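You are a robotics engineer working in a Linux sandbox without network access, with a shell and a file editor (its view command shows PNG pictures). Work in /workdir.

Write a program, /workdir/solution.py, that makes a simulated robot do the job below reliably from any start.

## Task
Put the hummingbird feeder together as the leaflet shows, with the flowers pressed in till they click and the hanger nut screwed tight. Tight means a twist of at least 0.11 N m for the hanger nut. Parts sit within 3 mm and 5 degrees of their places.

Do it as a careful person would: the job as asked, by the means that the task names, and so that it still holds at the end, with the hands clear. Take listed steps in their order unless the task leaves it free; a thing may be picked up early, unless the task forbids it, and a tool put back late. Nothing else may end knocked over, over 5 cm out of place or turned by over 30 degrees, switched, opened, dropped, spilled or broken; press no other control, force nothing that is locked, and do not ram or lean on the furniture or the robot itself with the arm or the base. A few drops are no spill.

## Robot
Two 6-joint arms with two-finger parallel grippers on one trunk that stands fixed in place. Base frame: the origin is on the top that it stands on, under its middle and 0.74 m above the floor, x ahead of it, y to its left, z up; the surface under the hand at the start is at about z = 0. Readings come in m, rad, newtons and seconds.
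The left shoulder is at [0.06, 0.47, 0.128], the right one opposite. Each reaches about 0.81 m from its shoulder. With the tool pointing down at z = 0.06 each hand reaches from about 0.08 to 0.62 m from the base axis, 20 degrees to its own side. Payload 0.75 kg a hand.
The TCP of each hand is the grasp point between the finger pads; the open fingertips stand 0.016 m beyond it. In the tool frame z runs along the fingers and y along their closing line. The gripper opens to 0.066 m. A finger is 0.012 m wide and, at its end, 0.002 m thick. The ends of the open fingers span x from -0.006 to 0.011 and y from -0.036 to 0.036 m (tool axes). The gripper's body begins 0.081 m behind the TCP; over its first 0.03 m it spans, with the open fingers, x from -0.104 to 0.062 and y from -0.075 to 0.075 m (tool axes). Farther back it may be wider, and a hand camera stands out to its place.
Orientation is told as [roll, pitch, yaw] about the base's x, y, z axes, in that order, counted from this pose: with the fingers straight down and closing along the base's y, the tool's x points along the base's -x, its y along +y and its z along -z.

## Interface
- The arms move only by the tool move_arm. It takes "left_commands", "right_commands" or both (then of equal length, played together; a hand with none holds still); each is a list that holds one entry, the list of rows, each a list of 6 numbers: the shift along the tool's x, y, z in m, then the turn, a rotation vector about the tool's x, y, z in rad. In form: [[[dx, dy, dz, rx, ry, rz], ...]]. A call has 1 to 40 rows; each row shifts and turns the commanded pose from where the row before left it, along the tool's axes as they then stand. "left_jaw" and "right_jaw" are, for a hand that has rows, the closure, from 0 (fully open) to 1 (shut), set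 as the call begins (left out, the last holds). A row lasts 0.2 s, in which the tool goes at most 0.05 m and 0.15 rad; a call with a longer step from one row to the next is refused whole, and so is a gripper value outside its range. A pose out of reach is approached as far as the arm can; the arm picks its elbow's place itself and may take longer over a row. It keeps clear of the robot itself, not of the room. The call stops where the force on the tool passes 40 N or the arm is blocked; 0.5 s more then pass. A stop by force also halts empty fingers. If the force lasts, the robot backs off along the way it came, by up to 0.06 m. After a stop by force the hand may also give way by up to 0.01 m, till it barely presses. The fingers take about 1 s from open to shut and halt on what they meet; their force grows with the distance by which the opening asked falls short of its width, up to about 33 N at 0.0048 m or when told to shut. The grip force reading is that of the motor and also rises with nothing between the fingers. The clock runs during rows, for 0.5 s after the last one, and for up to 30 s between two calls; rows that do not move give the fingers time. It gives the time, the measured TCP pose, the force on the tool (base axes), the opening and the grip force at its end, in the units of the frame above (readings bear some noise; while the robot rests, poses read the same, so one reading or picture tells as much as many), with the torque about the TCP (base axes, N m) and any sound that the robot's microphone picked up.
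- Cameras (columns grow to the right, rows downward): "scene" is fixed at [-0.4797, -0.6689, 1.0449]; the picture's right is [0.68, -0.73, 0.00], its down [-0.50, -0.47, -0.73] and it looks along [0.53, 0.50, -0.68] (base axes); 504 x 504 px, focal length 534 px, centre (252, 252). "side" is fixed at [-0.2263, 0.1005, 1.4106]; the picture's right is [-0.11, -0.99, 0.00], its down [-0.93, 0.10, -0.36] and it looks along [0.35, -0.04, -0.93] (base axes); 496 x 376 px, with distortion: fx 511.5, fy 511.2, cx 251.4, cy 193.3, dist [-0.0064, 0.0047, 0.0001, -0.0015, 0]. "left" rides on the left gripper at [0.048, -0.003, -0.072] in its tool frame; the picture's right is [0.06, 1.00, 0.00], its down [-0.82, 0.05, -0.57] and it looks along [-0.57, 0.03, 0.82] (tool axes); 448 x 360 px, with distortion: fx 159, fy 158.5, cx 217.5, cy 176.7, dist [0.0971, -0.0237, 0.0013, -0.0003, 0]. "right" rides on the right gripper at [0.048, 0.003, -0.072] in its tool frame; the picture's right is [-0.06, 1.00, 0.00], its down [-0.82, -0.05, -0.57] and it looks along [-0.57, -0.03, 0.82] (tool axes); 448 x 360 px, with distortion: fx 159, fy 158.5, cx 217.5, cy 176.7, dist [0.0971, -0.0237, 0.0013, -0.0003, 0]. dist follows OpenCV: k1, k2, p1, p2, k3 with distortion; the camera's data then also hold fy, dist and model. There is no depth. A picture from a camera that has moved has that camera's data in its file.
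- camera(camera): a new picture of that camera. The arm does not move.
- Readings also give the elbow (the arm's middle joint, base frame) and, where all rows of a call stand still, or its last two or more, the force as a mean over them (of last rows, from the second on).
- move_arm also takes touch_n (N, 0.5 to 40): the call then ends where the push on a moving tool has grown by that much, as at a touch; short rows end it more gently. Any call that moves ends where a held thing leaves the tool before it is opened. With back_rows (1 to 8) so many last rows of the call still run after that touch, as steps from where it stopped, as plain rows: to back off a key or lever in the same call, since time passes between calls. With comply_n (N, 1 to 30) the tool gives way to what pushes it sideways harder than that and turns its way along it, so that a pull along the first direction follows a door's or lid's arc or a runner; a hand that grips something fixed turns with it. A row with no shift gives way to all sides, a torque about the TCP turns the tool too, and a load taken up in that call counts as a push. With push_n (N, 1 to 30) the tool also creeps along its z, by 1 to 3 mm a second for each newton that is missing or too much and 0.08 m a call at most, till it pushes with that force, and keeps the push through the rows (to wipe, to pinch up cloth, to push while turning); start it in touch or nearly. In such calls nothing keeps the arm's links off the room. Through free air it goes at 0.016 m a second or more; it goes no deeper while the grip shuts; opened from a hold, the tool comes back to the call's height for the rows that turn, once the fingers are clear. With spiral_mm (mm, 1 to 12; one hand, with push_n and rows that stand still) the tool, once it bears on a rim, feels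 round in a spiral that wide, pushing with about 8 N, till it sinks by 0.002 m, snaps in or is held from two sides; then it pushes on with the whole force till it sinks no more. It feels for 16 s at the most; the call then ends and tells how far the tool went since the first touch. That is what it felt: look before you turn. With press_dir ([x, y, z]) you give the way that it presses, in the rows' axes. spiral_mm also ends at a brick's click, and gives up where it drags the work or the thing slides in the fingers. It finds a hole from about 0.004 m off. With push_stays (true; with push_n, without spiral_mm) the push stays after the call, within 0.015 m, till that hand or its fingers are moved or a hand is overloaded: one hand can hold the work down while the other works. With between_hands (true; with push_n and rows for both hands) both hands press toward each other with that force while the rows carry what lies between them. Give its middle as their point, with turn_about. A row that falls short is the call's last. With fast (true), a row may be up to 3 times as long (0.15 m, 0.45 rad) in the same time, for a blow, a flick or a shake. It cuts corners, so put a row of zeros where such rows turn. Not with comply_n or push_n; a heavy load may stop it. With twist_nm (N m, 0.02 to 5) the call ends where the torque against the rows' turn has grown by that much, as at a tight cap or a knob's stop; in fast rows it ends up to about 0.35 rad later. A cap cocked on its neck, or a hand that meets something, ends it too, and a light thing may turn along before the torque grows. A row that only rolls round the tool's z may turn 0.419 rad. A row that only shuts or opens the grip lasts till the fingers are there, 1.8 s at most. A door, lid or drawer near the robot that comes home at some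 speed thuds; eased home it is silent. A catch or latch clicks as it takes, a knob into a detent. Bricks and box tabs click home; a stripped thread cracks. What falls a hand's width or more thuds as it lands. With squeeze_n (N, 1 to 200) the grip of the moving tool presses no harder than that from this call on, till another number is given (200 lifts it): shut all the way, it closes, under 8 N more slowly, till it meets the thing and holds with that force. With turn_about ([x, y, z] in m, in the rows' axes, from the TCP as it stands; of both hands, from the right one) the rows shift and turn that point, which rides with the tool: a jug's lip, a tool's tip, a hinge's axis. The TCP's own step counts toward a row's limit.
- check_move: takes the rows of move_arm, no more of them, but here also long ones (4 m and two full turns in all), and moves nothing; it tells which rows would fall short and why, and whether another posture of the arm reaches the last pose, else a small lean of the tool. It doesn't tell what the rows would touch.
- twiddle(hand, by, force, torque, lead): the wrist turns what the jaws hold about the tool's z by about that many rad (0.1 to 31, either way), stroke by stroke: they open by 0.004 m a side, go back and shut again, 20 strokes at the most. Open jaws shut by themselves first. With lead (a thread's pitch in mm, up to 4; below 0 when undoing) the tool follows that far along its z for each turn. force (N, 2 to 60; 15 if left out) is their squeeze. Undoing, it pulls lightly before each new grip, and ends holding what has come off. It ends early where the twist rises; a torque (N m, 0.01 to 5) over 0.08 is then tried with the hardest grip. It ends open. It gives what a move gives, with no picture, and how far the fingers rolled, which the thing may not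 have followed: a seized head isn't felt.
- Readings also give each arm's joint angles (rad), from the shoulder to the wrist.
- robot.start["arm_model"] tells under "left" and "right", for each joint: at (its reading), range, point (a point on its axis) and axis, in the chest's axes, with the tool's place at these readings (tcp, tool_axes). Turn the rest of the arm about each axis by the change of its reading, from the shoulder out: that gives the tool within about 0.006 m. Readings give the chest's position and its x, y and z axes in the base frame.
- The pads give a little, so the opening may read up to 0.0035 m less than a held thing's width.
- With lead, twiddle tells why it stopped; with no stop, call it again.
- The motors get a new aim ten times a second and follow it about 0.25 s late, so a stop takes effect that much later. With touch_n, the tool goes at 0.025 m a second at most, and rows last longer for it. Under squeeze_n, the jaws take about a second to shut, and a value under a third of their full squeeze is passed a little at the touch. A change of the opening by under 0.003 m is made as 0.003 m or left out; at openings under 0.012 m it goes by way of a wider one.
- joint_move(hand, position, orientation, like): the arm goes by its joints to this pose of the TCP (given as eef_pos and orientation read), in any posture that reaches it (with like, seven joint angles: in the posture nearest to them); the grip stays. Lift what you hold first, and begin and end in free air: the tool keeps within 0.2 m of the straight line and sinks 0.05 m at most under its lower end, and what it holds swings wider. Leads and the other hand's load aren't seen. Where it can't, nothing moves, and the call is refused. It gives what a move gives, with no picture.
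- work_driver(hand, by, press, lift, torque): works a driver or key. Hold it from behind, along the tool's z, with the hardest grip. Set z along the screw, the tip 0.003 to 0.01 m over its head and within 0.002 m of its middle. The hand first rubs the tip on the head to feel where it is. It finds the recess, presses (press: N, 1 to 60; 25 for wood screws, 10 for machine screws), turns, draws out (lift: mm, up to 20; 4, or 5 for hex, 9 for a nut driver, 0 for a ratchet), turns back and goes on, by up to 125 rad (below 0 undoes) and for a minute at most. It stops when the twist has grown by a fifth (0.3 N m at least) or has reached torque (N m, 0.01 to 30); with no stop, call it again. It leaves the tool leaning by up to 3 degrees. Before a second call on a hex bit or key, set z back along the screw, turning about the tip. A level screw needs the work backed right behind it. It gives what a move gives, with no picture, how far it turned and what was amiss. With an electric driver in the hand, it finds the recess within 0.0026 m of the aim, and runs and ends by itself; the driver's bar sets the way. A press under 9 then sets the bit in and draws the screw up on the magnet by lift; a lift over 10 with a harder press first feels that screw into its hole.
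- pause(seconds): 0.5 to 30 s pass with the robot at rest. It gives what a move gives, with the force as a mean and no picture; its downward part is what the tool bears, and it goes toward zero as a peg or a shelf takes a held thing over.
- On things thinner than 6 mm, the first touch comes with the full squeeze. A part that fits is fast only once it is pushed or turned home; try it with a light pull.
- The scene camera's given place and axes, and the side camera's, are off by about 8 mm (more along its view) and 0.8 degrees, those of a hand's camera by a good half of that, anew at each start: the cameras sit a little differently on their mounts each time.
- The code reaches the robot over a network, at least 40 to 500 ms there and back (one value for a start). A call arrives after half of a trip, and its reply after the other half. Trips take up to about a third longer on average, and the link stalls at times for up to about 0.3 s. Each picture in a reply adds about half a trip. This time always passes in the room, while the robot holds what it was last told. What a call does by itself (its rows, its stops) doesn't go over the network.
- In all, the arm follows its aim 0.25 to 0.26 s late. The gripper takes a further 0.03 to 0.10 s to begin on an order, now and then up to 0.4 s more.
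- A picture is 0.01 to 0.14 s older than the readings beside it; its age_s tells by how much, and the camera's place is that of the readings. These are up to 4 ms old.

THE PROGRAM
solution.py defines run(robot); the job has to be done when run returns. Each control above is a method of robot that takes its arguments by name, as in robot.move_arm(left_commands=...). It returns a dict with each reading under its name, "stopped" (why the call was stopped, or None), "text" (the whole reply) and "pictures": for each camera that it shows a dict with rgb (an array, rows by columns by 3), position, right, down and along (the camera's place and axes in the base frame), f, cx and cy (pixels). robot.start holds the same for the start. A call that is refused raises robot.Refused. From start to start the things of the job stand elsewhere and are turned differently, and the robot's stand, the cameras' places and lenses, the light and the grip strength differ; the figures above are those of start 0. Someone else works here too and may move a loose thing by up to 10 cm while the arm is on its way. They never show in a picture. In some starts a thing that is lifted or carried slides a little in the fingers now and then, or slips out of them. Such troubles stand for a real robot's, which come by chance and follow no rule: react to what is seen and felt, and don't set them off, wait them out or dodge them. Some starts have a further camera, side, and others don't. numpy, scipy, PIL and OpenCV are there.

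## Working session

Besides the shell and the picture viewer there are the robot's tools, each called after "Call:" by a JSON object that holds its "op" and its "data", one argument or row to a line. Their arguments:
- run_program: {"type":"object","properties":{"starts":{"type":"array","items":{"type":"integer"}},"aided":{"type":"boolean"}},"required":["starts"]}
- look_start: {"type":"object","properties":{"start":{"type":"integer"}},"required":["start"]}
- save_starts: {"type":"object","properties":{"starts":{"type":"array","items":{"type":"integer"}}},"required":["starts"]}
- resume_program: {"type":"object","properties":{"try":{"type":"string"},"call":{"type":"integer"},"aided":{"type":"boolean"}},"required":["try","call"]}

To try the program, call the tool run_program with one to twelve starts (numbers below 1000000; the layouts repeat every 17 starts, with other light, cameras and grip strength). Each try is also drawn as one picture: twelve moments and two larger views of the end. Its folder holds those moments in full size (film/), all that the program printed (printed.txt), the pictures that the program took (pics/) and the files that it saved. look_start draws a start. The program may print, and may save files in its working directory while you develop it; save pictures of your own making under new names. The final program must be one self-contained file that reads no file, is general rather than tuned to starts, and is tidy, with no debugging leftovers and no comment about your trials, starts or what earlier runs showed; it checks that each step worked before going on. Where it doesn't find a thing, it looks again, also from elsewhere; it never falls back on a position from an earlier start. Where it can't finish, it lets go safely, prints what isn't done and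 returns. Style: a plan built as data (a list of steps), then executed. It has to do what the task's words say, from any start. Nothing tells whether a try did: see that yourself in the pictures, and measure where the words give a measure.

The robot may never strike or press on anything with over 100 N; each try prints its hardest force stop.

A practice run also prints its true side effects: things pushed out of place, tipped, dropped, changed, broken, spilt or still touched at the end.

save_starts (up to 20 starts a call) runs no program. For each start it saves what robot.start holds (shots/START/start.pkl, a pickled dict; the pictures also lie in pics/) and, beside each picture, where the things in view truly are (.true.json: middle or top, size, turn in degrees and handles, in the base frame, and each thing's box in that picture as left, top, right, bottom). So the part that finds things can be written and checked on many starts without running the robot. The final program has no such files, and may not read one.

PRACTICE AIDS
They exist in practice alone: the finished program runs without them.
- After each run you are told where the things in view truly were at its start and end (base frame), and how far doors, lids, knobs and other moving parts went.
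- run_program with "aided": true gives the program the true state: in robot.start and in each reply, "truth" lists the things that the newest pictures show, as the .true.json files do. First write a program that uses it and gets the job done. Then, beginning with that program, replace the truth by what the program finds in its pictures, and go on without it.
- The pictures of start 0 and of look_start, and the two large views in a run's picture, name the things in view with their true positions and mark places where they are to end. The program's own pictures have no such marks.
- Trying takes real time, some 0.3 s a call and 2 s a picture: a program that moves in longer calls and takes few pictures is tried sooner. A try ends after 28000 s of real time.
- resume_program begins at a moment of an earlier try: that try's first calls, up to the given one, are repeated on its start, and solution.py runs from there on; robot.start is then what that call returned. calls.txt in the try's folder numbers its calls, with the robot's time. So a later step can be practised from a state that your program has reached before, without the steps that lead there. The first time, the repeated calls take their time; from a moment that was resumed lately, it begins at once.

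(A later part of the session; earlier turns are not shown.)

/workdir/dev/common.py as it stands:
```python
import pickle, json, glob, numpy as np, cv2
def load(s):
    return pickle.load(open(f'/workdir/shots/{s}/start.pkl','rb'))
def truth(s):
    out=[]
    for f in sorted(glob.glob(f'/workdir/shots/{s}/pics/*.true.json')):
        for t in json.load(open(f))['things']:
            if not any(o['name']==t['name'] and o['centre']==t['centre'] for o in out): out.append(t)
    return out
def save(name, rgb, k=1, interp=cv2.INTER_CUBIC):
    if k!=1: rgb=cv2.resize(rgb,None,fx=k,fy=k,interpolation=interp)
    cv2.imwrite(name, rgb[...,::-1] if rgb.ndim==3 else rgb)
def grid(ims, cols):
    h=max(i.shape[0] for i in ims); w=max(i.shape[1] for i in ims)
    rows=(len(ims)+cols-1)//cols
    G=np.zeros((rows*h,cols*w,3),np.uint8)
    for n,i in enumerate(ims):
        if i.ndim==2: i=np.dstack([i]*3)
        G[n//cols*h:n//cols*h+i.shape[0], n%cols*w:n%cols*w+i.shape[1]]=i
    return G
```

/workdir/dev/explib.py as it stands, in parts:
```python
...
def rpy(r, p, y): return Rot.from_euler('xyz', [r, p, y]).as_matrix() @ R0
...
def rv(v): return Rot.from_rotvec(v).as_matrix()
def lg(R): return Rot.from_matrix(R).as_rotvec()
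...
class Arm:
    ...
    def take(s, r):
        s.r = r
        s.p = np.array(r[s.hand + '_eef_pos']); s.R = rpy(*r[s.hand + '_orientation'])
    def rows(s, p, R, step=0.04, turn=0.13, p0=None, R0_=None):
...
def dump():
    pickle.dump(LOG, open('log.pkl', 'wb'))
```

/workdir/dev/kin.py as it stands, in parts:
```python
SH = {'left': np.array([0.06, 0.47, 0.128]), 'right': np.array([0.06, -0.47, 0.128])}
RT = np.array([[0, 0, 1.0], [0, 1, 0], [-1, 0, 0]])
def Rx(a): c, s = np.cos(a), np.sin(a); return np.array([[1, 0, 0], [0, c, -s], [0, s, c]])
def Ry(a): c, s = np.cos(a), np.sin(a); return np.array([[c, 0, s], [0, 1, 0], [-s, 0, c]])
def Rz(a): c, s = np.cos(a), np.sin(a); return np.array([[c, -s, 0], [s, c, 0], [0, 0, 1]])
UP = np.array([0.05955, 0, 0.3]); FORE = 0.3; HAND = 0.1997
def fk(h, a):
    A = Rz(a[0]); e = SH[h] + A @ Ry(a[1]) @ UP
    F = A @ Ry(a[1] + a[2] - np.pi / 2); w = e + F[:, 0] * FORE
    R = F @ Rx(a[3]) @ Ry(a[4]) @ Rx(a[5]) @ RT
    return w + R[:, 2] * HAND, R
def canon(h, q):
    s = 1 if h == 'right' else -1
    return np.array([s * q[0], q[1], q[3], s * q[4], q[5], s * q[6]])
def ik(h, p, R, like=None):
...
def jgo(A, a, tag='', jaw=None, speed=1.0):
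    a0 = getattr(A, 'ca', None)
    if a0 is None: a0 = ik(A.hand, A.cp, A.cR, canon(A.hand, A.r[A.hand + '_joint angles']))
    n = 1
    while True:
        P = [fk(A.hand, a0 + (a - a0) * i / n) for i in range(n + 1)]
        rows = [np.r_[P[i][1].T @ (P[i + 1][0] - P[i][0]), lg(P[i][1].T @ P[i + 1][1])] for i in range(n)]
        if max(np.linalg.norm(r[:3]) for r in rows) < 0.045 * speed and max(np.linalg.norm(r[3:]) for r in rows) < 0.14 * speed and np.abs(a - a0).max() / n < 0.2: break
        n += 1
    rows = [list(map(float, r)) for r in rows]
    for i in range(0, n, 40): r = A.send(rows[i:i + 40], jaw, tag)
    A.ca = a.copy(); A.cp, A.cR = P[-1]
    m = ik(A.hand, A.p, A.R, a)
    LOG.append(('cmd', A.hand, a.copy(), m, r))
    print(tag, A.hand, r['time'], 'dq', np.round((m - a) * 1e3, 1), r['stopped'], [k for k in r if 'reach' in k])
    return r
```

```bash
cd /workdir; head -120 runs/004_start0/printed.txt | cut -c1-120
```

```text
base right 2.0 dq [ 8.7  4.5 -7.9  0.4  8.3 14.8] None []
f0 0.030 right 2.8 dq [-4.2  0.5 -1.2  1.7  3.7  7.5] None []
f0 0.002 right 3.5 dq [-3.4 -1.5  1.1 -2.6  3.4 11.6] None []
f0 0.002 right 4.3 dq [-4.8 -1.7  1.3 -0.9  3.4  9.3] None []
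f0 0.002 right 5.1 dq [-3.7 -2.4  1.5 -3.   2.8  9.7] None []
f0 -0.004 right 5.9 dq [ 0.8 -2.8  2.  -2.5  2.7  7.9] None []
f0 -0.004 right 6.7 dq [ 4.8 -2.8  2.  -2.5  2.7  7.9] None []
f0 -0.004 right 7.5 dq [ 7.6 -3.   2.2  0.7  2.7  4. ] None []
f0 -0.004 right 8.3 dq [ 7.3 -2.6  1.9  2.9  2.8  3.5] None []
f0 -0.004 right 9.1 dq [ 9.9 -2.6  2.2  2.7  2.5  4.2] None []
f0 -0.004 right 9.9 dq [12.6 -2.6  2.2  3.2  2.5  2.6] None []
f0 -0.004 right 10.7 dq [15.6 -3.6  4.1 -3.1 -2.6  9.9] None []
f0 -0.002 right 11.5 dq [11.3 -3.6  3.8 -2.6 -2.2  8.4] None []
f0 -0.002 right 12.2 dq [ 7.9 -3.9  4.1 -1.7 -2.2  5.6] None []
f0 0.010 right 13.0 dq [-3.6 -3.4  3.5  1.2 -0.1  2.6] None []
f0 0.010 right 13.8 dq [-6.5 -3.1  3.5 -1.5 -5.4  5.2] None []
f0 0.010 right 14.6 dq [-6.5 -3.5  3.9 -1.9 -5.5  6.3] None []
base right 15.4 dq [ 3.2 -3.7  3.9  6.8 -5.   1.1] None []
f1 0.030 right 16.1 dq [  1.6 -13.    4.4   7.   -5.3  -0.6] None []
f1 0.002 right 16.9 dq [  2.5 -13.8   6.4   6.7  -7.5   0.3] None []
f1 0.002 right 17.7 dq [  2.3 -14.6   5.7   6.7  -6.    0.1] None []
f1 0.002 right 18.5 dq [  2.1 -13.7   7.4   6.5  -7.6   1. ] None []
f1 -0.004 right 19.2 dq [ 1.7 -8.8  6.4  6.8 -3.4 -0.5] None []
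f1 -0.004 right 20.0 dq [ 2.2 -4.1  5.8  6.6  0.4  0.1] None []
f1 -0.004 right 20.8 dq [ 2.2 -0.6  6.8  6.7 -4.1  0. ] None []
f1 -0.004 right 21.6 dq [ 3.2  2.9  7.   3.8 -1.8  2.6] None []
f1 -0.004 right 22.3 dq [ 3.8  6.7  6.5  3.7 -5.2  3.3] None []
f1 -0.004 right 23.1 dq [ 3.1  6.3  6.3  4.  -2.6  2.5] None []
f1 -0.004 right 23.9 dq [ 2.9  6.7  5.4  4.1 -1.1  2.3] None []
f1 -0.002 right 24.7 dq [ 2.5  5.9  6.   4.6 -1.9  0.6] None []
f1 -0.002 right 25.4 dq [ 2.5  7.8  5.8  4.6 -1.6  0.6] None []
f1 0.010 right 26.2 dq [ 2.  -2.3  5.6  4.7 -1.2  0.1] None []
f1 0.010 right 27.0 dq [  2.  -13.2   7.1   4.9  -5.8   0. ] None []
f1 0.010 right 27.8 dq [  1.9 -14.4   5.9   4.7  -1.4  -0. ] None []
base right 28.6 dq [2.9 7.5 5.6 2.3 3.9 1.4] None []
f2 0.030 right 29.3 dq [ 3.2  4.1 -7.3  1.7  2.3  2.9] None []
f2 0.002 right 30.1 dq [ 2.3  3.8 -2.   1.9 -0.8  1.9] None []
f2 0.002 right 30.9 dq [ 3.   3.2 -1.6  1.7 -2.6  2.7] None []
f2 0.002 right 31.7 dq [ 3.   2.8 -3.1  1.7 -2.7  2.7] None []
f2 -0.004 right 32.4 dq [ 3.   2.1  1.   1.7 -2.1  2.7] None []
f2 -0.004 right 33.2 dq [2.8 2.2 4.7 1.7 3.1 2.6] None []
f2 -0.004 right 34.0 dq [2.6 2.3 6.4 1.8 3.3 2.3] None []
f2 -0.004 right 34.8 dq [ 1.4  2.3 10.2  3.5 -4.4  0.1] None []
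f2 -0.004 right 35.5 dq [ 1.7  1.6 13.5  3.5 -3.1  0.4] None []
f2 -0.004 right 36.3 dq [1.9 1.2 6.8 3.4 6.1 0.8] None []
f2 -0.004 right 37.1 dq [ 2.4  0.9 10.3  0.9 -0.2  2.6] None []
f2 -0.002 right 37.9 dq [ 2.   0.4 12.2  1.8 -1.6 -0.1] None []
f2 -0.002 right 38.6 dq [ 2.   0.4 13.2  1.7  1.5 -0.1] None []
f2 0.010 right 39.4 dq [ 1.8  0.   3.   1.7  5.  -0.2] None []
f2 0.010 right 40.2 dq [ 2.1 -0.2 -3.4  1.7  0.6 -0. ] None []
f2 0.010 right 41.0 dq [ 2.   0.5 -3.9  0.9 -2.6  2.2] None []
base right 41.8 dq [ 1.1  0.6  8.1  9.9  5.5 -3.7] None []
f3 0.030 right 42.5 dq [ 2.4 -0.6  7.3  1.4  5.6 -1.1] None []
f3 0.002 right 43.3 dq [ 1.6 -0.3  6.4  2.   6.3 -3.4] None []
f3 0.002 right 44.1 dq [ 1.  -1.2  7.   1.5  4.5 -4.9] None []
f3 0.002 right 44.9 dq [ 1.9 -1.3  6.2  3.   5.4 -3.1] None []
f3 -0.004 right 45.6 dq [ 1.9 -1.   5.2  7.   6.1 -3. ] None []
f3 -0.004 right 46.4 dq [ 1.7 -1.5  5.6 11.1  5.3 -3.3] None []
f3 -0.004 right 47.2 dq [ 0.3 -1.5  5.4  5.9  3.5 -6.2] None []
f3 -0.004 right 48.0 dq [-0.2 -1.2  4.7 10.1  3.9 -6.7] None []
f3 -0.004 right 48.8 dq [-0.2 -2.3  5.8 14.2 -0.  -6.9] None []
f3 -0.004 right 49.5 dq [-0.4 -1.9  5.1  9.1  0.1 -6.6] None []
f3 -0.004 right 50.3 dq [-0.6 -1.8  4.7 13.1  0.5 -6.9] None []
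f3 -0.002 right 51.1 dq [-1.1 -1.6  4.4  5.7  0.5 -8.7] None []
f3 -0.002 right 51.9 dq [-1.1 -1.7  4.1  7.6  0.8 -8.7] None []
f3 0.010 right 52.7 dq [ 0.1 -1.4  3.4 -2.6  1.2 -4.5] None []
f3 0.010 right 53.4 dq [ 0.1 -2.2  4.2  1.3 -0.7 -3.9] None []
f3 0.010 right 54.2 dq [-0.4 -2.2  4.3 -5.  -0.9  0.2] None []
base right 55.0 dq [-0.7 -1.6  3.   7.3  1.8 -1. ] None []
f4 0.030 right 55.8 dq [ 0.6 -1.9  3.3  3.9 -7.4  2.3] None []
f4 0.002 right 56.5 dq [ 0.7 -1.4  3.2  3.8 -4.8  2.4] None []
f4 0.002 right 57.3 dq [ 0.7 -1.4  3.2  3.8 -6.8  2.4] None []
f4 0.002 right 58.1 dq [ 0.3 -1.8  3.9  4.1 -5.1  0.9] None []
f4 -0.004 right 58.9 dq [ 0.1 -1.9  4.1  4.3 -3.1  0.6] None []
f4 -0.004 right 59.6 dq [-0.1 -1.7  3.6  4.3  1.2  0.4] None []
f4 -0.004 right 60.4 dq [-0.4 -2.6  2.9  4.9 -1.2 -1.1] None []
f4 -0.004 right 61.2 dq [-0.4 -2.9  3.3  5.   0.7 -1.2] None []
f4 -0.004 right 62.0 dq [-0.6 -3.1  3.6  5.   4.7 -1.5] None []
f4 -0.004 right 62.8 dq [-1.8 -2.   1.5  5.6  2.6 -2.9] None []
f4 -0.004 right 63.5 dq [-1.8 -2.   1.5  5.6  6.6 -2.9] None []
f4 -0.002 right 64.3 dq [-1.8 -1.6  0.8  5.6  9.  -2.9] None []
f4 -0.002 right 65.1 dq [-1.2 -3.   3.2  4.5 -0.2 -1.8] None []
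f4 0.010 right 65.9 dq [-1.  -2.8  2.8  4.3 -6.9 -1.5] None []
f4 0.010 right 66.6 dq [ 0.2 -2.   2.7  2.4 -5.6  0.7] None []
f4 0.010 right 67.4 dq [-0.3 -2.3  2.2  4.7 -2.7 -0.9] None []
base right 68.2 dq [-1.2 -3.1  3.9  4.5  4.3 -1.8] None []
f5 0.030 right 69.0 dq [ -0.9  -2.3   2.4   3.9   2.9 -10.2] None []
f5 0.002 right 69.7 dq [ -0.9  -2.9   2.5   4.2   2.3 -13.3] None []
f5 0.002 right 70.8 dq [ -0.9  -3.    2.3   4.2   2.6 -15.3] None []
f5 0.002 right 71.5 dq [-1.1 -2.8  1.8  5.2  0.8 -7.6] None []
f5 -0.004 right 72.3 dq [-1.1 -3.8  3.1  5.2 -3.5 -3.6] None []
f5 -0.004 right 73.1 dq [-1.1 -3.8  3.1  5.2 -3.5  0.4] None []
f5 -0.004 right 73.8 dq [-1.1 -3.7  3.3  5.2 -3.8  4.4] None []
f5 -0.004 right 74.6 dq [-1.  -2.3  2.3  5.3  2.   1.9] None []
f5 -0.004 right 75.4 dq [-1.5 -3.5  4.   6.2 -2.6  2.9] None []
f5 -0.004 right 76.2 dq [-1.6 -3.3  3.2  6.8 -3.9  1.6] None []
f5 -0.004 right 77.0 dq [-1.6 -3.3  3.2  6.8 -3.9  5.6] None []
f5 -0.002 right 77.9 dq [-1.7 -3.1  2.4  8.3  2.8 -3.8] None []
f5 -0.002 right 78.7 dq [-1.8 -4.1  3.7  8.4 -1.5 -1.9] None []
f5 0.010 right 79.5 dq [-0.9 -3.9  3.1  4.2 -6.2 -4.9] None []
f5 0.010 right 80.3 dq [ -1.2  -3.5   2.8   8.9  -5.2 -16.9] None []
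f5 0.010 right 81.0 dq [ -2.2  -2.9   2.1   9.5  -3.3 -12.9] None []
base right 81.9 dq [-1.1 -2.8  2.2  5.1 -1.3 -0.1] None []
0 0.066 0.0
0.3 0.0461 0.0
0.6 0.0259 0.1
0.8 0.013 0.1
1.0 0.0 25.6
0 0.066 0.0
park right 94.6 dq [-21.9   0.6   1.1  21.3 -10.4 -17.6] None []
cal left 97.4 dq [ 8.9 10.7 -1.7 -0.9  1.  10. ] None []
via left 98.7 dq [ 5.3 -0.1 11.  12.2 -3.6 -3.9] None []
via left 102.7 dq [ 6.2  1.4 -5.6  4.1  6.2  6. ] None []
cal left 103.9 dq [  5.2 -13.7  -1.9  -4.7   9.5   3.2] None []
via left 105.1 dq [-0.3  5.3 -2.5 -3.1  4.3  4.2] None []
via left 107.9 dq [10.2 -5.5  8.6 -4.5  7.   3.2] None []
cal left 108.7 dq [10.5 -1.3  1.5 -0.1  7.5  4.4] None []
via left 109.6 dq [10.3 -1.   0.6 -0.   7.9  4.1] None []
via left 112.5 dq [-172.    -5.     9.1  219.    38.4 -215.1] None []
cal left 113.7 dq [ 21.2  -8.6   9.1 -13.7 -14.5  23.7] None []
```

```bash
cd /workdir/dev; python3 -c "
from common import *
np.set_printoptions(precision=3,suppress=True,linewidth=200)
L=pickle.load(open('../runs/004_start0/log.pkl','rb'))
prev=None
for l in L:
    if l[0]=='cmd':
        a,m,r=l[2:]
        if np.abs(m-a).max()>0.06: print(l[1],r['time'],prev,a,m-a,[x for x in r['text'].split('\n') if not x.startswith(('left_','right_','chest','time'))])
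        prev=a
ims=[l[4]['pictures'][l[1]]['rgb'] for l in L if l[2]=='camera' and l[0]=='cal']
save('g1.png',grid([i[::-1,::-1] for i in ims[0:72:4]],6),0.66,cv2.INTER_AREA)
ims=[l[4]['pictures'][l[1]]['rgb'] for l in L if l[2]=='camera' and l[0]=='jaw']
save('g2.png',grid([i[::-1,::-1] for i in ims],3))
" | cut -c1-330 | head -20
```

```text
left 112.5 [-0.722  0.173  1.15  -0.176  1.479 -1.471] [-1.238 -1.307  2.484  0.177  0.812 -1.468] [-0.172 -0.005  0.009  0.219  0.038 -0.215] ["left joints allow a turn about the tool's z of: [5.411, -2.094]"]
left 202.7 [-0.787  0.651  0.517 -0.25   1.846  0.997] [-0.787  0.351  0.517 -0.25   1.846  0.997] [-0.001 -0.013  0.063  0.007 -0.034  0.004] ["left joints allow a turn about the tool's z of: [1.92, -4.014]"]
left 245.3 [-1.256 -0.251  1.528  0.29   1.009  2.034] [-0.487 -1.114  2.209 -0.205  1.215  2.108] [ 0.226 -0.01   0.018 -0.172  0.038  0.217] ["left joints allow a turn about the tool's z of: [0.698, -5.411]"]
left 247.8 [-0.487 -0.814  2.209 -0.205  1.215  2.108] [-0.487 -1.114  2.209 -0.205  1.215  2.108] [ 0.068  0.002  0.017 -0.048 -0.003  0.064] ["left joints allow a turn about the tool's z of: [0.873, -5.236]"]Traceback (most recent call last):
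  File "<string>", line 11, in <module>
    ims=[l[4]['pictures'][l[1]]['rgb'] for l in L if l[2]=='camera' and l[0]=='cal']
                                                     ^^^^^^^^^^^^^^
ValueError: The truth value of an array with more than one element is ambiguous. Use a.any() or a.all()
```

View /workdir/dev/g2.png

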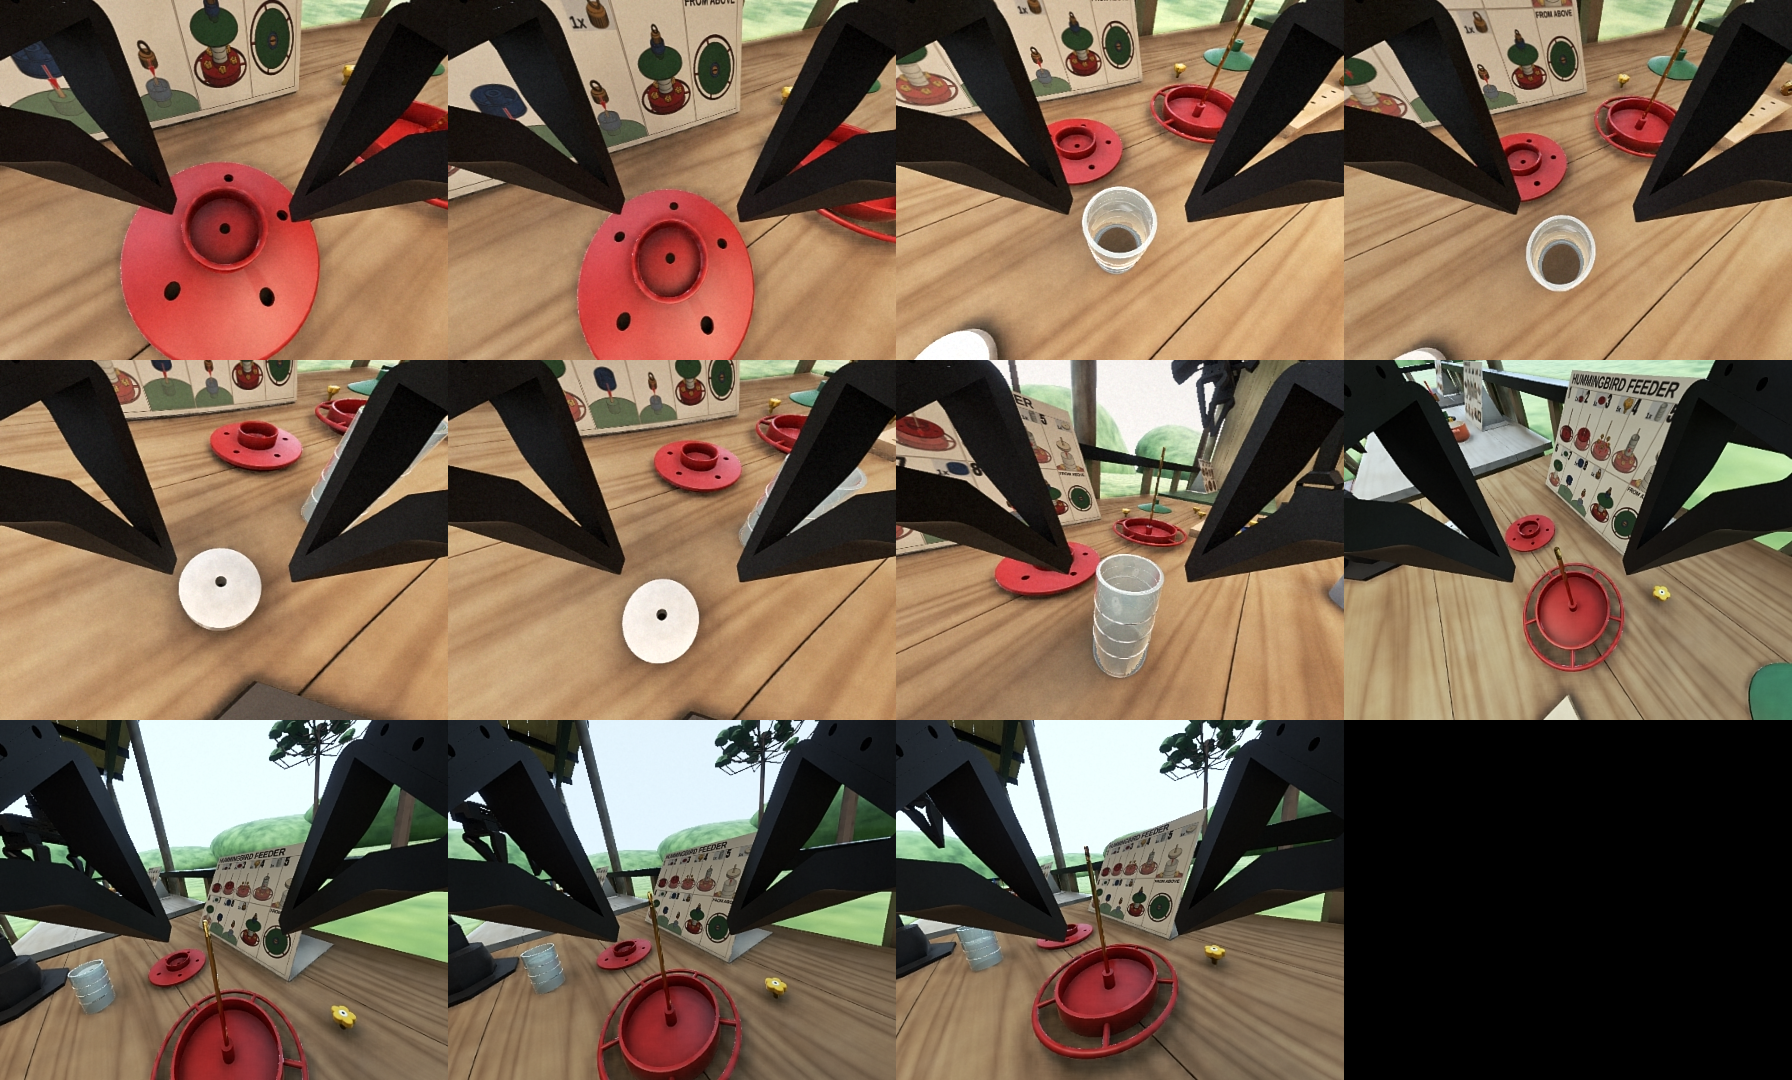

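View /workdir/runs/004_start0/film.png

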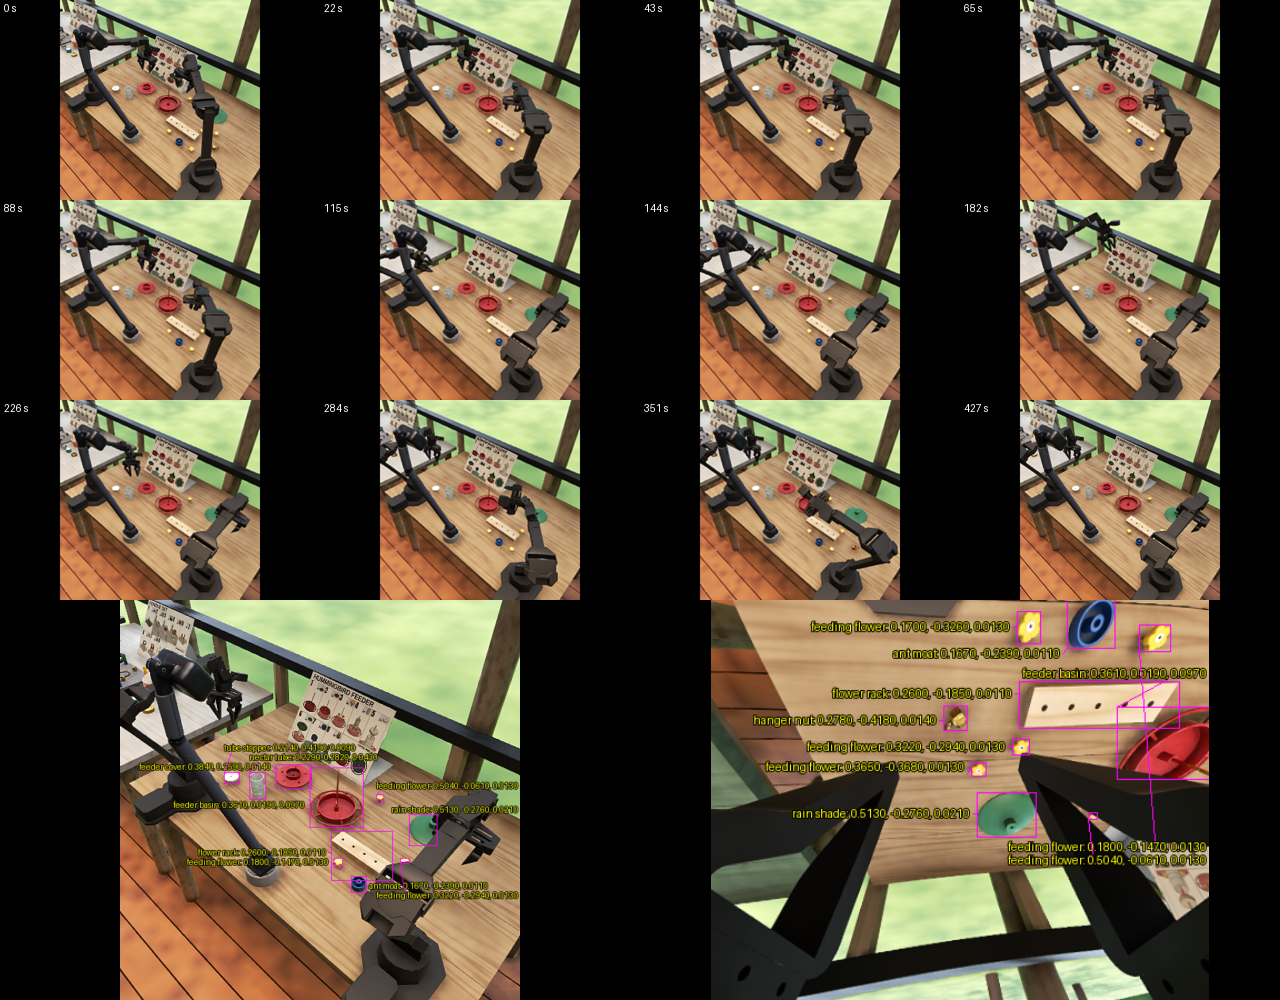

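```bash
cd /workdir/dev; cat >> common.py <<'EOF'
from scipy.spatial.transform import Rotation as Rot
np.set_printoptions(precision=4,suppress=True,linewidth=200)
def shots(run):
    """list of (tag, hand, picture, last readings)"""
    L=pickle.load(open(f'/workdir/runs/{run}/log.pkl','rb')); out=[]; last=None
    for l in L:
        if l[0]=='cmd': continue
        if isinstance(l[2],str) and l[2]=='camera':
            for c,p in l[4]['pictures'].items(): out.append((l[0],c,p,last))
        else: last=l[4]
    return out
def Kd(p): return np.array([[p['f'],0,p['cx']],[0,p.get('fy',p['f']),p['cy']],[0,0,1]]), np.array(p.get('dist',np.zeros(5)),float)
def camR(p):
    U,_,V=np.linalg.svd(np.array([p['right'],p['down'],p['along']]).T); return U@V
EOF
cat > sfm.py <<'EOF'
from common import *
import sys
S=[s for r in sys.argv[2:] for s in shots(r) if s[0]!='jaw']
print(len(S))
masks={}
for h in ('left','right'):
    g=np.array([cv2.GaussianBlur(s[2]['rgb'].max(2),(5,5),0) for s in S if s[1]==h])
    m=(np.percentile(g,75,axis=0)<70).astype(np.uint8); masks[h]=1-cv2.dilate(m,np.ones((11,11)))
sift=cv2.SIFT_create(contrastThreshold=0.012,edgeThreshold=14,enable_precise_upscale=True)
F=[]
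for s in S:
    g=cv2.cvtColor(s[2]['rgb'],cv2.COLOR_RGB2GRAY)
    k,d=sift.detectAndCompute(g,masks[s[1]]*255)
    u=np.array([x.pt for x in k]); K,D=Kd(s[2])
    n=cv2.undistortPointsIter(u[:,None],K,D,None,None,(3,50,1e-8))[:,0]
    d=np.sqrt(d/d.sum(1,keepdims=True)); b=np.c_[n,np.ones(len(n))]; b/=np.linalg.norm(b,axis=1)[:,None]
    F.append((n,d,b@camR(s[2]).T,np.array([x.size for x in k])))
print(np.mean([len(f[0]) for f in F]))
M=[]
for i in range(len(S)):
    for j in range(i):
        sim=F[i][1]@F[j][1].T; b=sim.argmax(1); s1=sim.max(1); sim2=sim.copy(); sim2[np.arange(len(b)),b]=0
        ok=(np.sqrt(np.maximum(2-2*s1,0))<0.8*np.sqrt(2-2*sim2.max(1)))&(sim.argmax(0)[b]==np.arange(len(b)))
        a=np.nonzero(ok)[0]; b=b[a]
        t=S[i][2]['position']-S[j][2]['position']; t/=np.linalg.norm(t)
        e=np.abs(np.cross(F[i][2][a],F[j][2][b])@t); a,b=a[e<0.12],b[e<0.12]
        if len(a)<15: continue
        E,inl=cv2.findEssentialMat(F[i][0][a],F[j][0][b],np.eye(3),cv2.RANSAC,0.999,0.8/159)
        if inl is None or inl.sum()<14: continue
        inl=inl[:,0]>0; M.append((i,j,a[inl],b[inl]))
print(len(M))
par={}
def find(x):
    while par.setdefault(x,x)!=x: par[x]=par[par[x]]; x=par[x]
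    return x
mem={}
for i,j,a,b in sorted(M,key=lambda m:-len(m[2])):
    for x,y in zip(a,b):
        p,q=find((i,x)),find((j,y))
        if p==q: continue
        A,B=mem.get(p,{p[0]}),mem.get(q,{q[0]})
        if A&B: continue
        par[p]=q; mem[q]=A|B
T={}
for x in list(par): T.setdefault(find(x),[]).append(x)
T=[t for t in T.values() if len(t)>=3]
print(len(T),sum(map(len,T)))
obs=np.array([(i,k,*F[i][0][x],F[i][3][x]) for k,t in enumerate(T) for i,x in t])
pickle.dump((S,obs),open(sys.argv[1],'wb'))
print(np.bincount(obs[:,0].astype(int)))
EOF
time python3 sfm.py sfm0.pkl 003_start0 004_start0
```

```text
103
1019.3689320388349
1081
3370 18896
[270 194 299 207 351 234 286 229  89  98 166 169  77 102  36   2   4  31   0   0  17   0   0  70   7   4  33 258 308 303 194 138  98 273 304 298 238 216 229 259 211 224 208 269 188 198 287 228 171
 173 198 247 320 112  94  36 175  82 220 193  38 102 172 154 186 110 267 149 148  56 157 135 179 230 199 235 267 223 277 313 317 226 346 248 285 191 372 246 209 226 254 339 297 144 144  89 167 213
 251 168 235 174 233]
real	1m10.401s
user	2m12.758s
sys	0m1.928s
```

```bash
cd /workdir/dev; cat > ba.py <<'EOF'
from common import *
import scipy.sparse as sp, sys
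def skew(v):
    S=np.zeros(v.shape[:-1]+(3,3)); S[...,0,1]=-v[...,2]; S[...,0,2]=v[...,1]; S[...,1,0]=v[...,2]; S[...,1,2]=-v[...,0]; S[...,2,0]=-v[...,1]; S[...,2,1]=v[...,0]; return S
S,obs=pickle.load(open(sys.argv[1],'rb'))
ci=obs[:,0].astype(int); pi=obs[:,1].astype(int); uv=obs[:,2:4]; n=len(S); m=pi.max()+1
R0=np.array([camR(s[2]) for s in S]); C0=np.array([s[2]['position'] for s in S]); R=R0.copy(); C=C0.copy()
def tri(w):
    b=np.einsum('nij,nj->ni',R[ci],np.c_[uv,np.ones(len(uv))]); b/=np.linalg.norm(b,axis=1)[:,None]
    P=(np.eye(3)-b[:,:,None]*b[:,None])*w[:,None,None]; A=np.zeros((m,3,3)); B=np.zeros((m,3)); np.add.at(A,pi,P); np.add.at(B,pi,np.einsum('nij,nj->ni',P,C[ci]))
    return np.linalg.solve(A+1e-9*np.eye(3),B[...,None])[...,0]
X=tri(np.ones(len(ci)))
for it,sc in enumerate([8,8,6,4,3,2,2,1.5,1,1,1,.7,.7,.5,.5,.5,.4,.4,.4,.4,.4,.4,.4,.4]):
    if it in (3,6): X=tri(w+1e-3)
    d=X[pi]-C[ci]; x=np.einsum('nji,nj->ni',R[ci],d); z=np.maximum(x[:,2],0.02)
    r=(x[:,:2]/z[:,None]-uv)*159; e=np.linalg.norm(r,axis=1)
    w=1/(1+(e/sc)**2)**(1 if it<8 else 2)*(x[:,2]>0.04)/(1+(obs[:,4]/6)**2)
    Jp=np.zeros((len(z),2,3)); Jp[:,0,0]=Jp[:,1,1]=159/z; Jp[:,:,2]=-159*x[:,:2]/z[:,None]**2
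    JX=Jp@R[ci].transpose(0,2,1); Jc=np.concatenate([-JX,JX@skew(d)],2)
    sw=np.sqrt(w)[:,None,None]/0.25; JX*=sw; Jc*=sw; rr=(r*sw[:,0]).ravel()
    rows=np.arange(2*len(z)).reshape(-1,2,1)
    A=sp.csr_matrix((Jc.ravel(),(np.broadcast_to(rows,Jc.shape).ravel(),np.broadcast_to((ci*6)[:,None,None]+np.arange(6),Jc.shape).ravel())),shape=(2*len(z),6*n))
    B=sp.csr_matrix((JX.ravel(),(np.broadcast_to(rows,JX.shape).ravel(),np.broadcast_to((pi*3)[:,None,None]+np.arange(3),JX.shape).ravel())),shape=(2*len(z),3*m))
    V=np.zeros((m,3,3)); np.add.at(V,pi,JX.transpose(0,2,1)@JX); V+=np.eye(3)*(1e2/(np.linalg.norm(X-[.3,0,0],axis=1)[:,None,None]+.3)**2)
    Vi=sp.bsr_matrix((np.linalg.inv(V),np.arange(m),np.arange(m+1))).tocsr()
    W=A.T@B; pw=np.tile([1/0.01**2]*3+[1/0.05**2]*3,n)
    pr=np.c_[C-C0,Rot.from_matrix(R@R0.transpose(0,2,1)).as_rotvec()].ravel()
    H=(A.T@A-W@Vi@W.T).toarray()+np.diag(pw); g=A.T@rr+pw*pr-W@(Vi@(B.T@rr))
    dc=-np.linalg.solve(H,g); dX=-(Vi@(B.T@rr+W.T@dc)).reshape(-1,3); dc=dc.reshape(-1,6)
    C+=dc[:,:3]; R=Rot.from_rotvec(dc[:,3:]).as_matrix()@R; X+=dX
print(np.median(e),(e<1).mean())
cnt=np.bincount(ci,e<0.7,n); good=np.bincount(pi,e<0.6,m)>=4
pickle.dump((S,R,C,X[good],cnt,H),open(sys.argv[2],'wb'))
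for i in range(0,n,3): print(i,S[i][0],S[i][1],int(cnt[i]),np.round((C[i]-C0[i])*1e3,1),np.round(np.degrees(Rot.from_matrix(R[i]@R0[i].T).as_rotvec()),2))
Xg=X[good]; t=Xg[(np.abs(Xg[:,2])<0.03)&(Xg[:,0]>0)&(Xg[:,0]<0.8)&(np.abs(Xg[:,1])<0.6)]
ww=np.ones(len(t))
for k in range(30):
    c=np.linalg.lstsq(np.c_[t[:,:2],np.ones(len(t))]*ww[:,None],t[:,2]*ww,rcond=None)[0]; res=t[:,2]-np.c_[t[:,:2],np.ones(len(t))]@c; ww=1/(1+(res/0.002)**2)
print('table',len(t),c,np.median(np.abs(res)))
EOF
time python3 ba.py sfm0.pkl ba0.pkl
```

```text
0.3109231172219573 0.6872353937341237
0 leaf left 232 [2.9 6.3 5.8] [-4.22 -0.49  4.  ]
3 leaf left 165 [8.6 9.6 7. ] [-3.35 -0.73  5.18]
6 leaf left 223 [ 6.5 10.5  5. ] [-3.52  1.07  3.78]
9 cover left 64 [ 5.8 -0.1  0.6] [-3.59  0.91  3.29]
12 stopper left 48 [  5.5 -10.5  -3.2] [-3.35  0.13  4.58]
15 flower right 1 [0.3 0.3 0. ] [ 0.85 -0.88  1.91]
18 nut right 0 [0. 0. 0.] [0. 0. 0.]
21 moat right 0 [0. 0. 0.] [0. 0. 0.]
24 shade right 4 [-1.4 -0.8 -1.1] [ 3.68 -2.57 -2.65]
27 rod right 174 [ 3.6 -1.2 12.4] [5.45 0.35 1.13]
30 basin right 119 [ 5.7 -0.7  6.7] [ 4.07  1.08 -3.96]
33 cal left 155 [-0.9  7.9  1.4] [-3.18  1.36  1.21]
36 cal left 157 [ 7.4  6.9 -5.1] [-0.68  2.22  0.97]
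39 cal left 163 [ 2.9  0.9 -7.2] [-1.43  2.2   2.8 ]
42 cal left 137 [2.  0.9 0.6] [-3.43  1.59  1.9 ]
45 cal left 122 [10.1 -1.8  1.4] [-4.49 -1.11  3.63]
48 cal left 99 [ 2.  -3.6 -2. ] [-2.35  1.93  2.6 ]
51 cal left 114 [ 0.2  0.6 -8.7] [-1.75  1.96  2.05]
54 cal left 57 [-2.6  1.9  2. ] [-2.31  1.24  0.52]
57 cal left 59 [ 4.4 -2.7 11.6] [-4.42 -0.99  2.61]
60 cal left 19 [  1.9 -11.1   4.5] [-3.77 -1.07  4.05]
63 cal left 88 [ -0.3   5.8 -10.3] [-1.29  2.27  2.49]
66 cal left 153 [ -2.5   6.2 -18.3] [-0.57  1.8   2.46]
69 cal right 27 [-4.7  1.5 14.1] [ 6.29 -1.96 -2.07]
72 cal right 84 [ -0.9  -7.3 -19. ] [0.76 3.67 0.  ]
75 cal right 167 [2.2 8.5 3.4] [ 5.78 -2.27 -1.62]
78 cal right 195 [-2.1  7.4 -0.8] [ 5.45 -1.32 -0.01]
81 cal right 136 [-2.2 -1.8  4.6] [4.17 1.49 0.36]
84 cal right 189 [ 0.2 -3.8 10.7] [ 5.28 -0.17 -0.38]
87 cal right 144 [-4.1 -0.5 -8.5] [ 1.97  3.16 -1.02]
90 cal right 152 [-2.9  0.3  1. ] [4.09 1.93 0.05]
93 cal right 77 [ 5.9 -2.4 12.7] [ 5.32 -0.53 -2.84]
96 cal right 90 [ 2.1 -4.9 10.9] [ 5.84 -0.48 -2.42]
99 cal right 91 [-0.2 -7.  11.9] [ 5.55 -3.18 -3.46]
102 cal right 133 [-4.8 -7.1  0.6] [3.07 3.4  0.54]
table 281 [ 0.0349  0.0011 -0.0072] 0.004464404610893216
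real	0m2.678s
user	0m2.615s
sys	0m0.220s
```

```bash
cd /workdir/dev; cat > kfit.py <<'EOF'
from common import *
from explib import rpy, rv, lg
exec(open('kin.py').read())
from scipy.optimize import least_squares
import sys
S,R,C,X,cnt,H=pickle.load(open(sys.argv[1],'rb'))
D=[]
for i,s in enumerate(S):
    h=s[1]; r=s[3]; p=np.array(r[h+'_eef_pos']); Rt=rpy(*r[h+'_orientation'])
    D.append((h,Rt.T@(s[2]['position']-p),Rt.T@camR(s[2]),canon(h,r[h+'_joint angles'])))
mount={}
for h in SH:
    t=np.array([d[1] for d in D if d[0]==h]); Q=Rot.from_matrix([d[2] for d in D if d[0]==h])
    mount[h]=(np.median(t,0),Q.mean().as_matrix()); print(h,mount[h][0],np.median(np.abs(t-mount[h][0]),0),np.median(np.abs((Q*Q.mean().inv()).as_rotvec()),0))
Q=[]
for i,s in enumerate(S):
    h=s[1]; Rt=camR(s[2])@mount[h][1].T; p=s[2]['position']-Rt@mount[h][0]
    Q.append(ik(h,p,Rt,D[i][3]))
def chain(h,a):
    A=Rz(a[0]); e=SH[h]+A@Ry(a[1])@UP; F=A@Ry(a[1]+a[2]-np.pi/2); w=e+F[:,0]*FORE
    G=F@Rx(a[3]); Rt=G@Ry(a[4])@Rx(a[5])@RT
    return np.array([SH[h],SH[h],e,w,w,w]),np.array([[0,0,1],A[:,1],A[:,1],F[:,0],G[:,1],Rt[:,2]]),Rt
def grav(h,a):
    P,Z,Rt=chain(h,a); M=[(1,0.8,SH[h]+(P[2]-SH[h])*0.7),(2,0.32,P[2]+(P[3]-P[2])*0.35),(3,0.41,P[2]+(P[3]-P[2])*0.83),(4,0.115,P[3]+Rt[:,2]*0.047),(5,0.6,P[3]+Rt[:,2]*0.09-Rt[:,0]*0.015)]
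    return np.array([sum(np.cross(c-P[j],[0,0,-9.81*m])@Z[j] for k,m,c in M if k>=j) for j in range(6)])
G=np.array([grav(s[1],q) for s,q in zip(S,Q)])
use=[i for i in range(len(S)) if cnt[i]>50]
def model(x,i,on):
    h=S[i][1]; o=7+(0 if h=='left' else 60); y=x[o:o+60]*on; a=Q[i]
    b=a+y[:6]+y[12:18]*G[i]+y[24:30]*np.tanh(G[i]/0.05)+y[30:36]*a+y[36:42]*np.sin(a)+y[42:48]*np.cos(a)+y[48:54]*np.sin(2*a)+y[54:60]*np.cos(2*a)
    p,Rt=fk(h,b); B=rv(y[18:21]); p=SH[h]+B@(p-SH[h])+y[21:24]; Rt=B@Rt
    return p+Rt@(mount[h][0]+y[6:9]),Rt@rv(y[9:12])@mount[h][1]
def res(x,on):
    out=[]; W=rv(x[:3])
    for i in use:
        p,Rc=model(x,i,on); out.append(np.r_[(p-(W@C[i]*(1+x[6])+x[3:6]))*1e3,lg(Rc@(W@R[i]).T)*300])
    return np.r_[np.ravel(out),x*5]
names=['off','mount','grav','base','sign','gain','sin','cos','sin2','cos2']
for sel in ([0,1],[0,1,2],[0,1,2,3],[0,1,2,4],[0,1,2,5],[0,1,2,6,7],[0,1,2,3,4,5]):
    on=np.repeat([k in sel for k in range(10)],6)
    f=least_squares(res,np.zeros(127),args=(on,),loss='soft_l1',max_nfev=15); r=f.fun[:-127].reshape(-1,6)
    print([names[k] for k in sel],'rms',np.sqrt((r**2).mean(0)),'gauge',f.x[:7])
    for o in (7,67):
        for k in sel: print('   ',names[k],np.round(f.x[o+6*k:o+6*k+6]*1e3,1))
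EOF
time python3 kfit.py ba0.pkl
```

```text
left [ 0.0474 -0.0024 -0.0708] [0.0005 0.0004 0.0003] [0.0011 0.001  0.0007]
right [ 0.0475  0.0026 -0.0711] [0.0003 0.0003 0.0002] [0.0009 0.0012 0.0007]Traceback (most recent call last):
  File "/workdir/dev/kfit.py", line 26, in <module>
    G=np.array([grav(s[1],q) for s,q in zip(S,Q)])
                ~~~~^^^^^^^^
  File "/workdir/dev/kfit.py", line 24, in grav
    P,Z,Rt=chain(h,a); M=[(1,0.8,SH[h]+(P[2]-SH[h])*0.7),(2,0.32,P[2]+(P[3]-P[2])*0.35),(3,0.41,P[2]+(P[3]-P[2])*0.83),(4,0.115,P[3]+Rt[:,2]*0.047),(5,0.6,P[3]+Rt[:,2]*0.09-Rt[:,0]*0.015)]
           ~~~~~^^^^^
  File "/workdir/dev/kfit.py", line 20, in chain
    A=Rz(a[0]); e=SH[h]+A@Ry(a[1])@UP; F=A@Ry(a[1]+a[2]-np.pi/2); w=e+F[:,0]*FORE
         ~^^^
TypeError: 'NoneType' object is not subscriptable

real	0m0.686s
user	0m0.731s
sys	0m0.093s
```

```bash
cd /workdir/dev; sed -i 's/    Q.append(ik(h,p,Rt,D\[i\]\[3\]))/    q=ik(h,p,Rt,D[i][3]); Q.append(D[i][3] if q is None or D[i][3][2]<0.35 else q)/' kfit.py; time python3 kfit.py ba0.pkl
```

```text
left [ 0.0474 -0.0024 -0.0708] [0.0005 0.0004 0.0003] [0.0011 0.001  0.0007]
right [ 0.0475  0.0026 -0.0711] [0.0003 0.0003 0.0002] [0.0009 0.0012 0.0007]
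['off', 'mount'] rms [0.9096 1.0345 1.555  1.4661 1.0395 0.7661] gauge [-0.0011  0.0299 -0.0028 -0.0118  0.0013  0.0113  0.0097]
    off [ 28.2 -12.4   3.8 -71.7  12.3  -6.1]
    mount [-4.4  1.6  1.2  3.5  2.2 -6.2]
    off [-24.5 -18.    5.5  95.4 -18.3   0.7]
    mount [-2.6 -1.8 -4.1  6.   3.2  0.8]
['off', 'mount', 'grav'] rms [0.9256 1.0514 1.5297 1.4508 0.8433 0.7261] gauge [-0.0008  0.028  -0.0028 -0.0109  0.0014  0.0116  0.0097]
    off [ 28.4 -11.4  -0.  -70.5  13.   -5.9]
    mount [-4.4  1.6  0.9  3.   3.3 -6. ]
    grav [  0.   -0.2   0.6 -11.2  -7.3  14.3]
    off [-24.8 -18.1   7.4  94.1 -18.    0.4]
    mount [-2.6 -1.7 -4.4  6.   3.7  0.4]
    grav [ -0.    0.1  -0.9 -10.7  -5.5  21.1]
['off', 'mount', 'grav', 'base'] rms [0.7406 0.8334 1.6192 1.7025 0.8163 1.1227] gauge [-0.0001  0.0238 -0.0015 -0.009   0.0007  0.0048  0.0196]
    off [ 14.   -0.2  -3.3 -74.4  12.7  -6.6]
    mount [-4.   1.7  1.6  2.5  2.9 -6.6]
    grav [-0.   0.3  0.6 -1.9 -2.6  0.3]
    base [ -5.3 -14.7  14.1   4.4   3.4  -3. ]
    off [-12.4  -9.5  -0.1 101.6 -23.4  -1.1]
    mount [-2.4 -1.6 -3.4  8.8  4.  -1. ]
    grav [-0.   0.4  1.7 -5.1 -1.4  0.5]
    base [  5.8 -11.1 -12.5   4.6  -4.1  -1.9]
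['off', 'mount', 'grav', 'sign'] rms [0.9212 1.0526 1.522  1.4411 0.8387 0.7304] gauge [-0.0008  0.0279 -0.0028 -0.0109  0.0014  0.0115  0.0097]
    off [ 28.5 -12.4  -0.1 -70.5  13.   -5.9]
    mount [-4.4  1.6  0.9  2.9  3.3 -6. ]
    grav [  0.   -0.2   0.6 -12.1  -4.  -11. ]
    sign [-0.   1.4 -0.1  0.3 -0.7  1.7]
    off [-24.9 -18.1   3.5  94.1 -17.8   0.3]
    mount [-2.6 -1.7 -4.4  6.   3.6  0.4]
    grav [  0.    0.1  -0.7 -15.9  -3.6   5.3]
    sign [ 0.  -0.1  3.5  1.7 -0.6  1. ]
['off', 'mount', 'grav', 'gain'] rms [0.7933 0.9013 1.4777 1.4876 0.9062 0.8728] gauge [ 0.0001  0.0289 -0.0031 -0.0109  0.0018  0.0117  0.0086]
    off [ 28.5  -4.1   9.1 -71.3  14.1  -5.8]
    mount [-4.4  1.6  0.8  2.5  3.7 -5.8]
    grav [ -0.   -1.8   1.3 -19.  -11.6   0.7]
    gain [-0.   4.7 -5.8 -3.6 -1.2  0.7]
    off [-25.3 -11.   10.5  95.5 -13.9   0. ]
    mount [-2.8 -1.6 -4.1  6.6  3.9  0.1]
    grav [ -0.   -1.8   2.6  -2.8 -13.9   0.8]
    gain [ 0.4  4.7 -7.2  3.8 -3.9  0.3]
['off', 'mount', 'grav', 'sin', 'cos'] rms [0.7672 0.8021 1.2049 1.2492 0.7902 0.714 ] gauge [-0.0005  0.0278 -0.0034 -0.0103  0.0016  0.012   0.0073]
    off [ 24.2  -7.7   7.2 -73.2   2.6  -5.7]
    mount [-4.5  1.6  0.7  2.3  3.5 -5.8]
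    grav [ -0.   -1.2  -1.4 -18.3  -8.7   1. ]
    sin [-3.8 -1.4  3.2 -2.3  8.   1.1]
    cos [ 1.2  1.   8.9  3.5  5.  -0.4]
    off [-23.2 -19.3   7.1 103.5 -15.8   0.6]
    mount [-2.8 -1.6 -4.3  6.4  4.   0.6]
    grav [ -0.   -1.9  -2.   -1.5 -14.5   0.8]
    sin [-1.6  1.8 10.3  4.7 -6.  -0.1]
    cos [-0.   8.   9.9 -9.2  6.8 -0.3]
['off', 'mount', 'grav', 'base', 'sign', 'gain'] rms [0.702  0.7439 1.5642 1.595  1.2215 1.1269] gauge [ 0.0003  0.0212 -0.0019 -0.0073  0.001   0.0058  0.0137]
    off [ 13.7  -1.    0.2 -71.   10.9  -6. ]
    mount [-4.3  1.6  1.8  2.3  2.5 -6.1]
    grav [ 0.  -0.5  1.3 -2.4 -2.3 -0. ]
    base [ -4.7 -12.7  13.7   3.2   1.7  -2.7]
    sign [ 0.   1.4  0.2 -0.2 -0.3  0.4]
    gain [-1.5  0.4 -2.5 -0.4  0.4  0.1]
    off [-12.3  -7.3   1.1 102.1 -13.6  -1. ]
    mount [-2.7 -1.6 -3.2 10.4  2.8 -0.9]
    grav [-0.  -1.1  2.8 -1.2 -2.7  0.2]
    base [  3.9 -10.5 -12.3   4.1  -2.7  -3.2]
    sign [ 0.   0.5  1.1  3.  -1.1  2.8]
    gain [-0.7  3.9 -4.6  3.8 -3.7 -2.1]
real	1m55.835s
user	2m3.795s
sys	0m0.167s
```

```bash
cd /workdir/dev; python3 -c "
from common import *
S=shots('003_start0')
def crop(i,cx,cy,w=60,k=4):
    im=S[i][2]['rgb'][::-1,::-1]; im=cv2.copyMakeBorder(im,200,200,200,200,0); return cv2.resize(im[cy+200-w:cy+200+w,cx+200-w:cx+200+w],(480,480),interpolation=cv2.INTER_CUBIC)
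save('g1.png',grid([crop(15,238,203,40),crop(17,222,228,40),crop(18,232,215,45),crop(20,225,255,40),crop(21,236,200,50),crop(23,220,222,40),crop(8,225,235,70),crop(12,220,230,50),crop(14,232,255,70),crop(30,210,260,85),crop(28,208,235,40),crop(24,232,210,40)],4))
"
```

```text
(no output)
```

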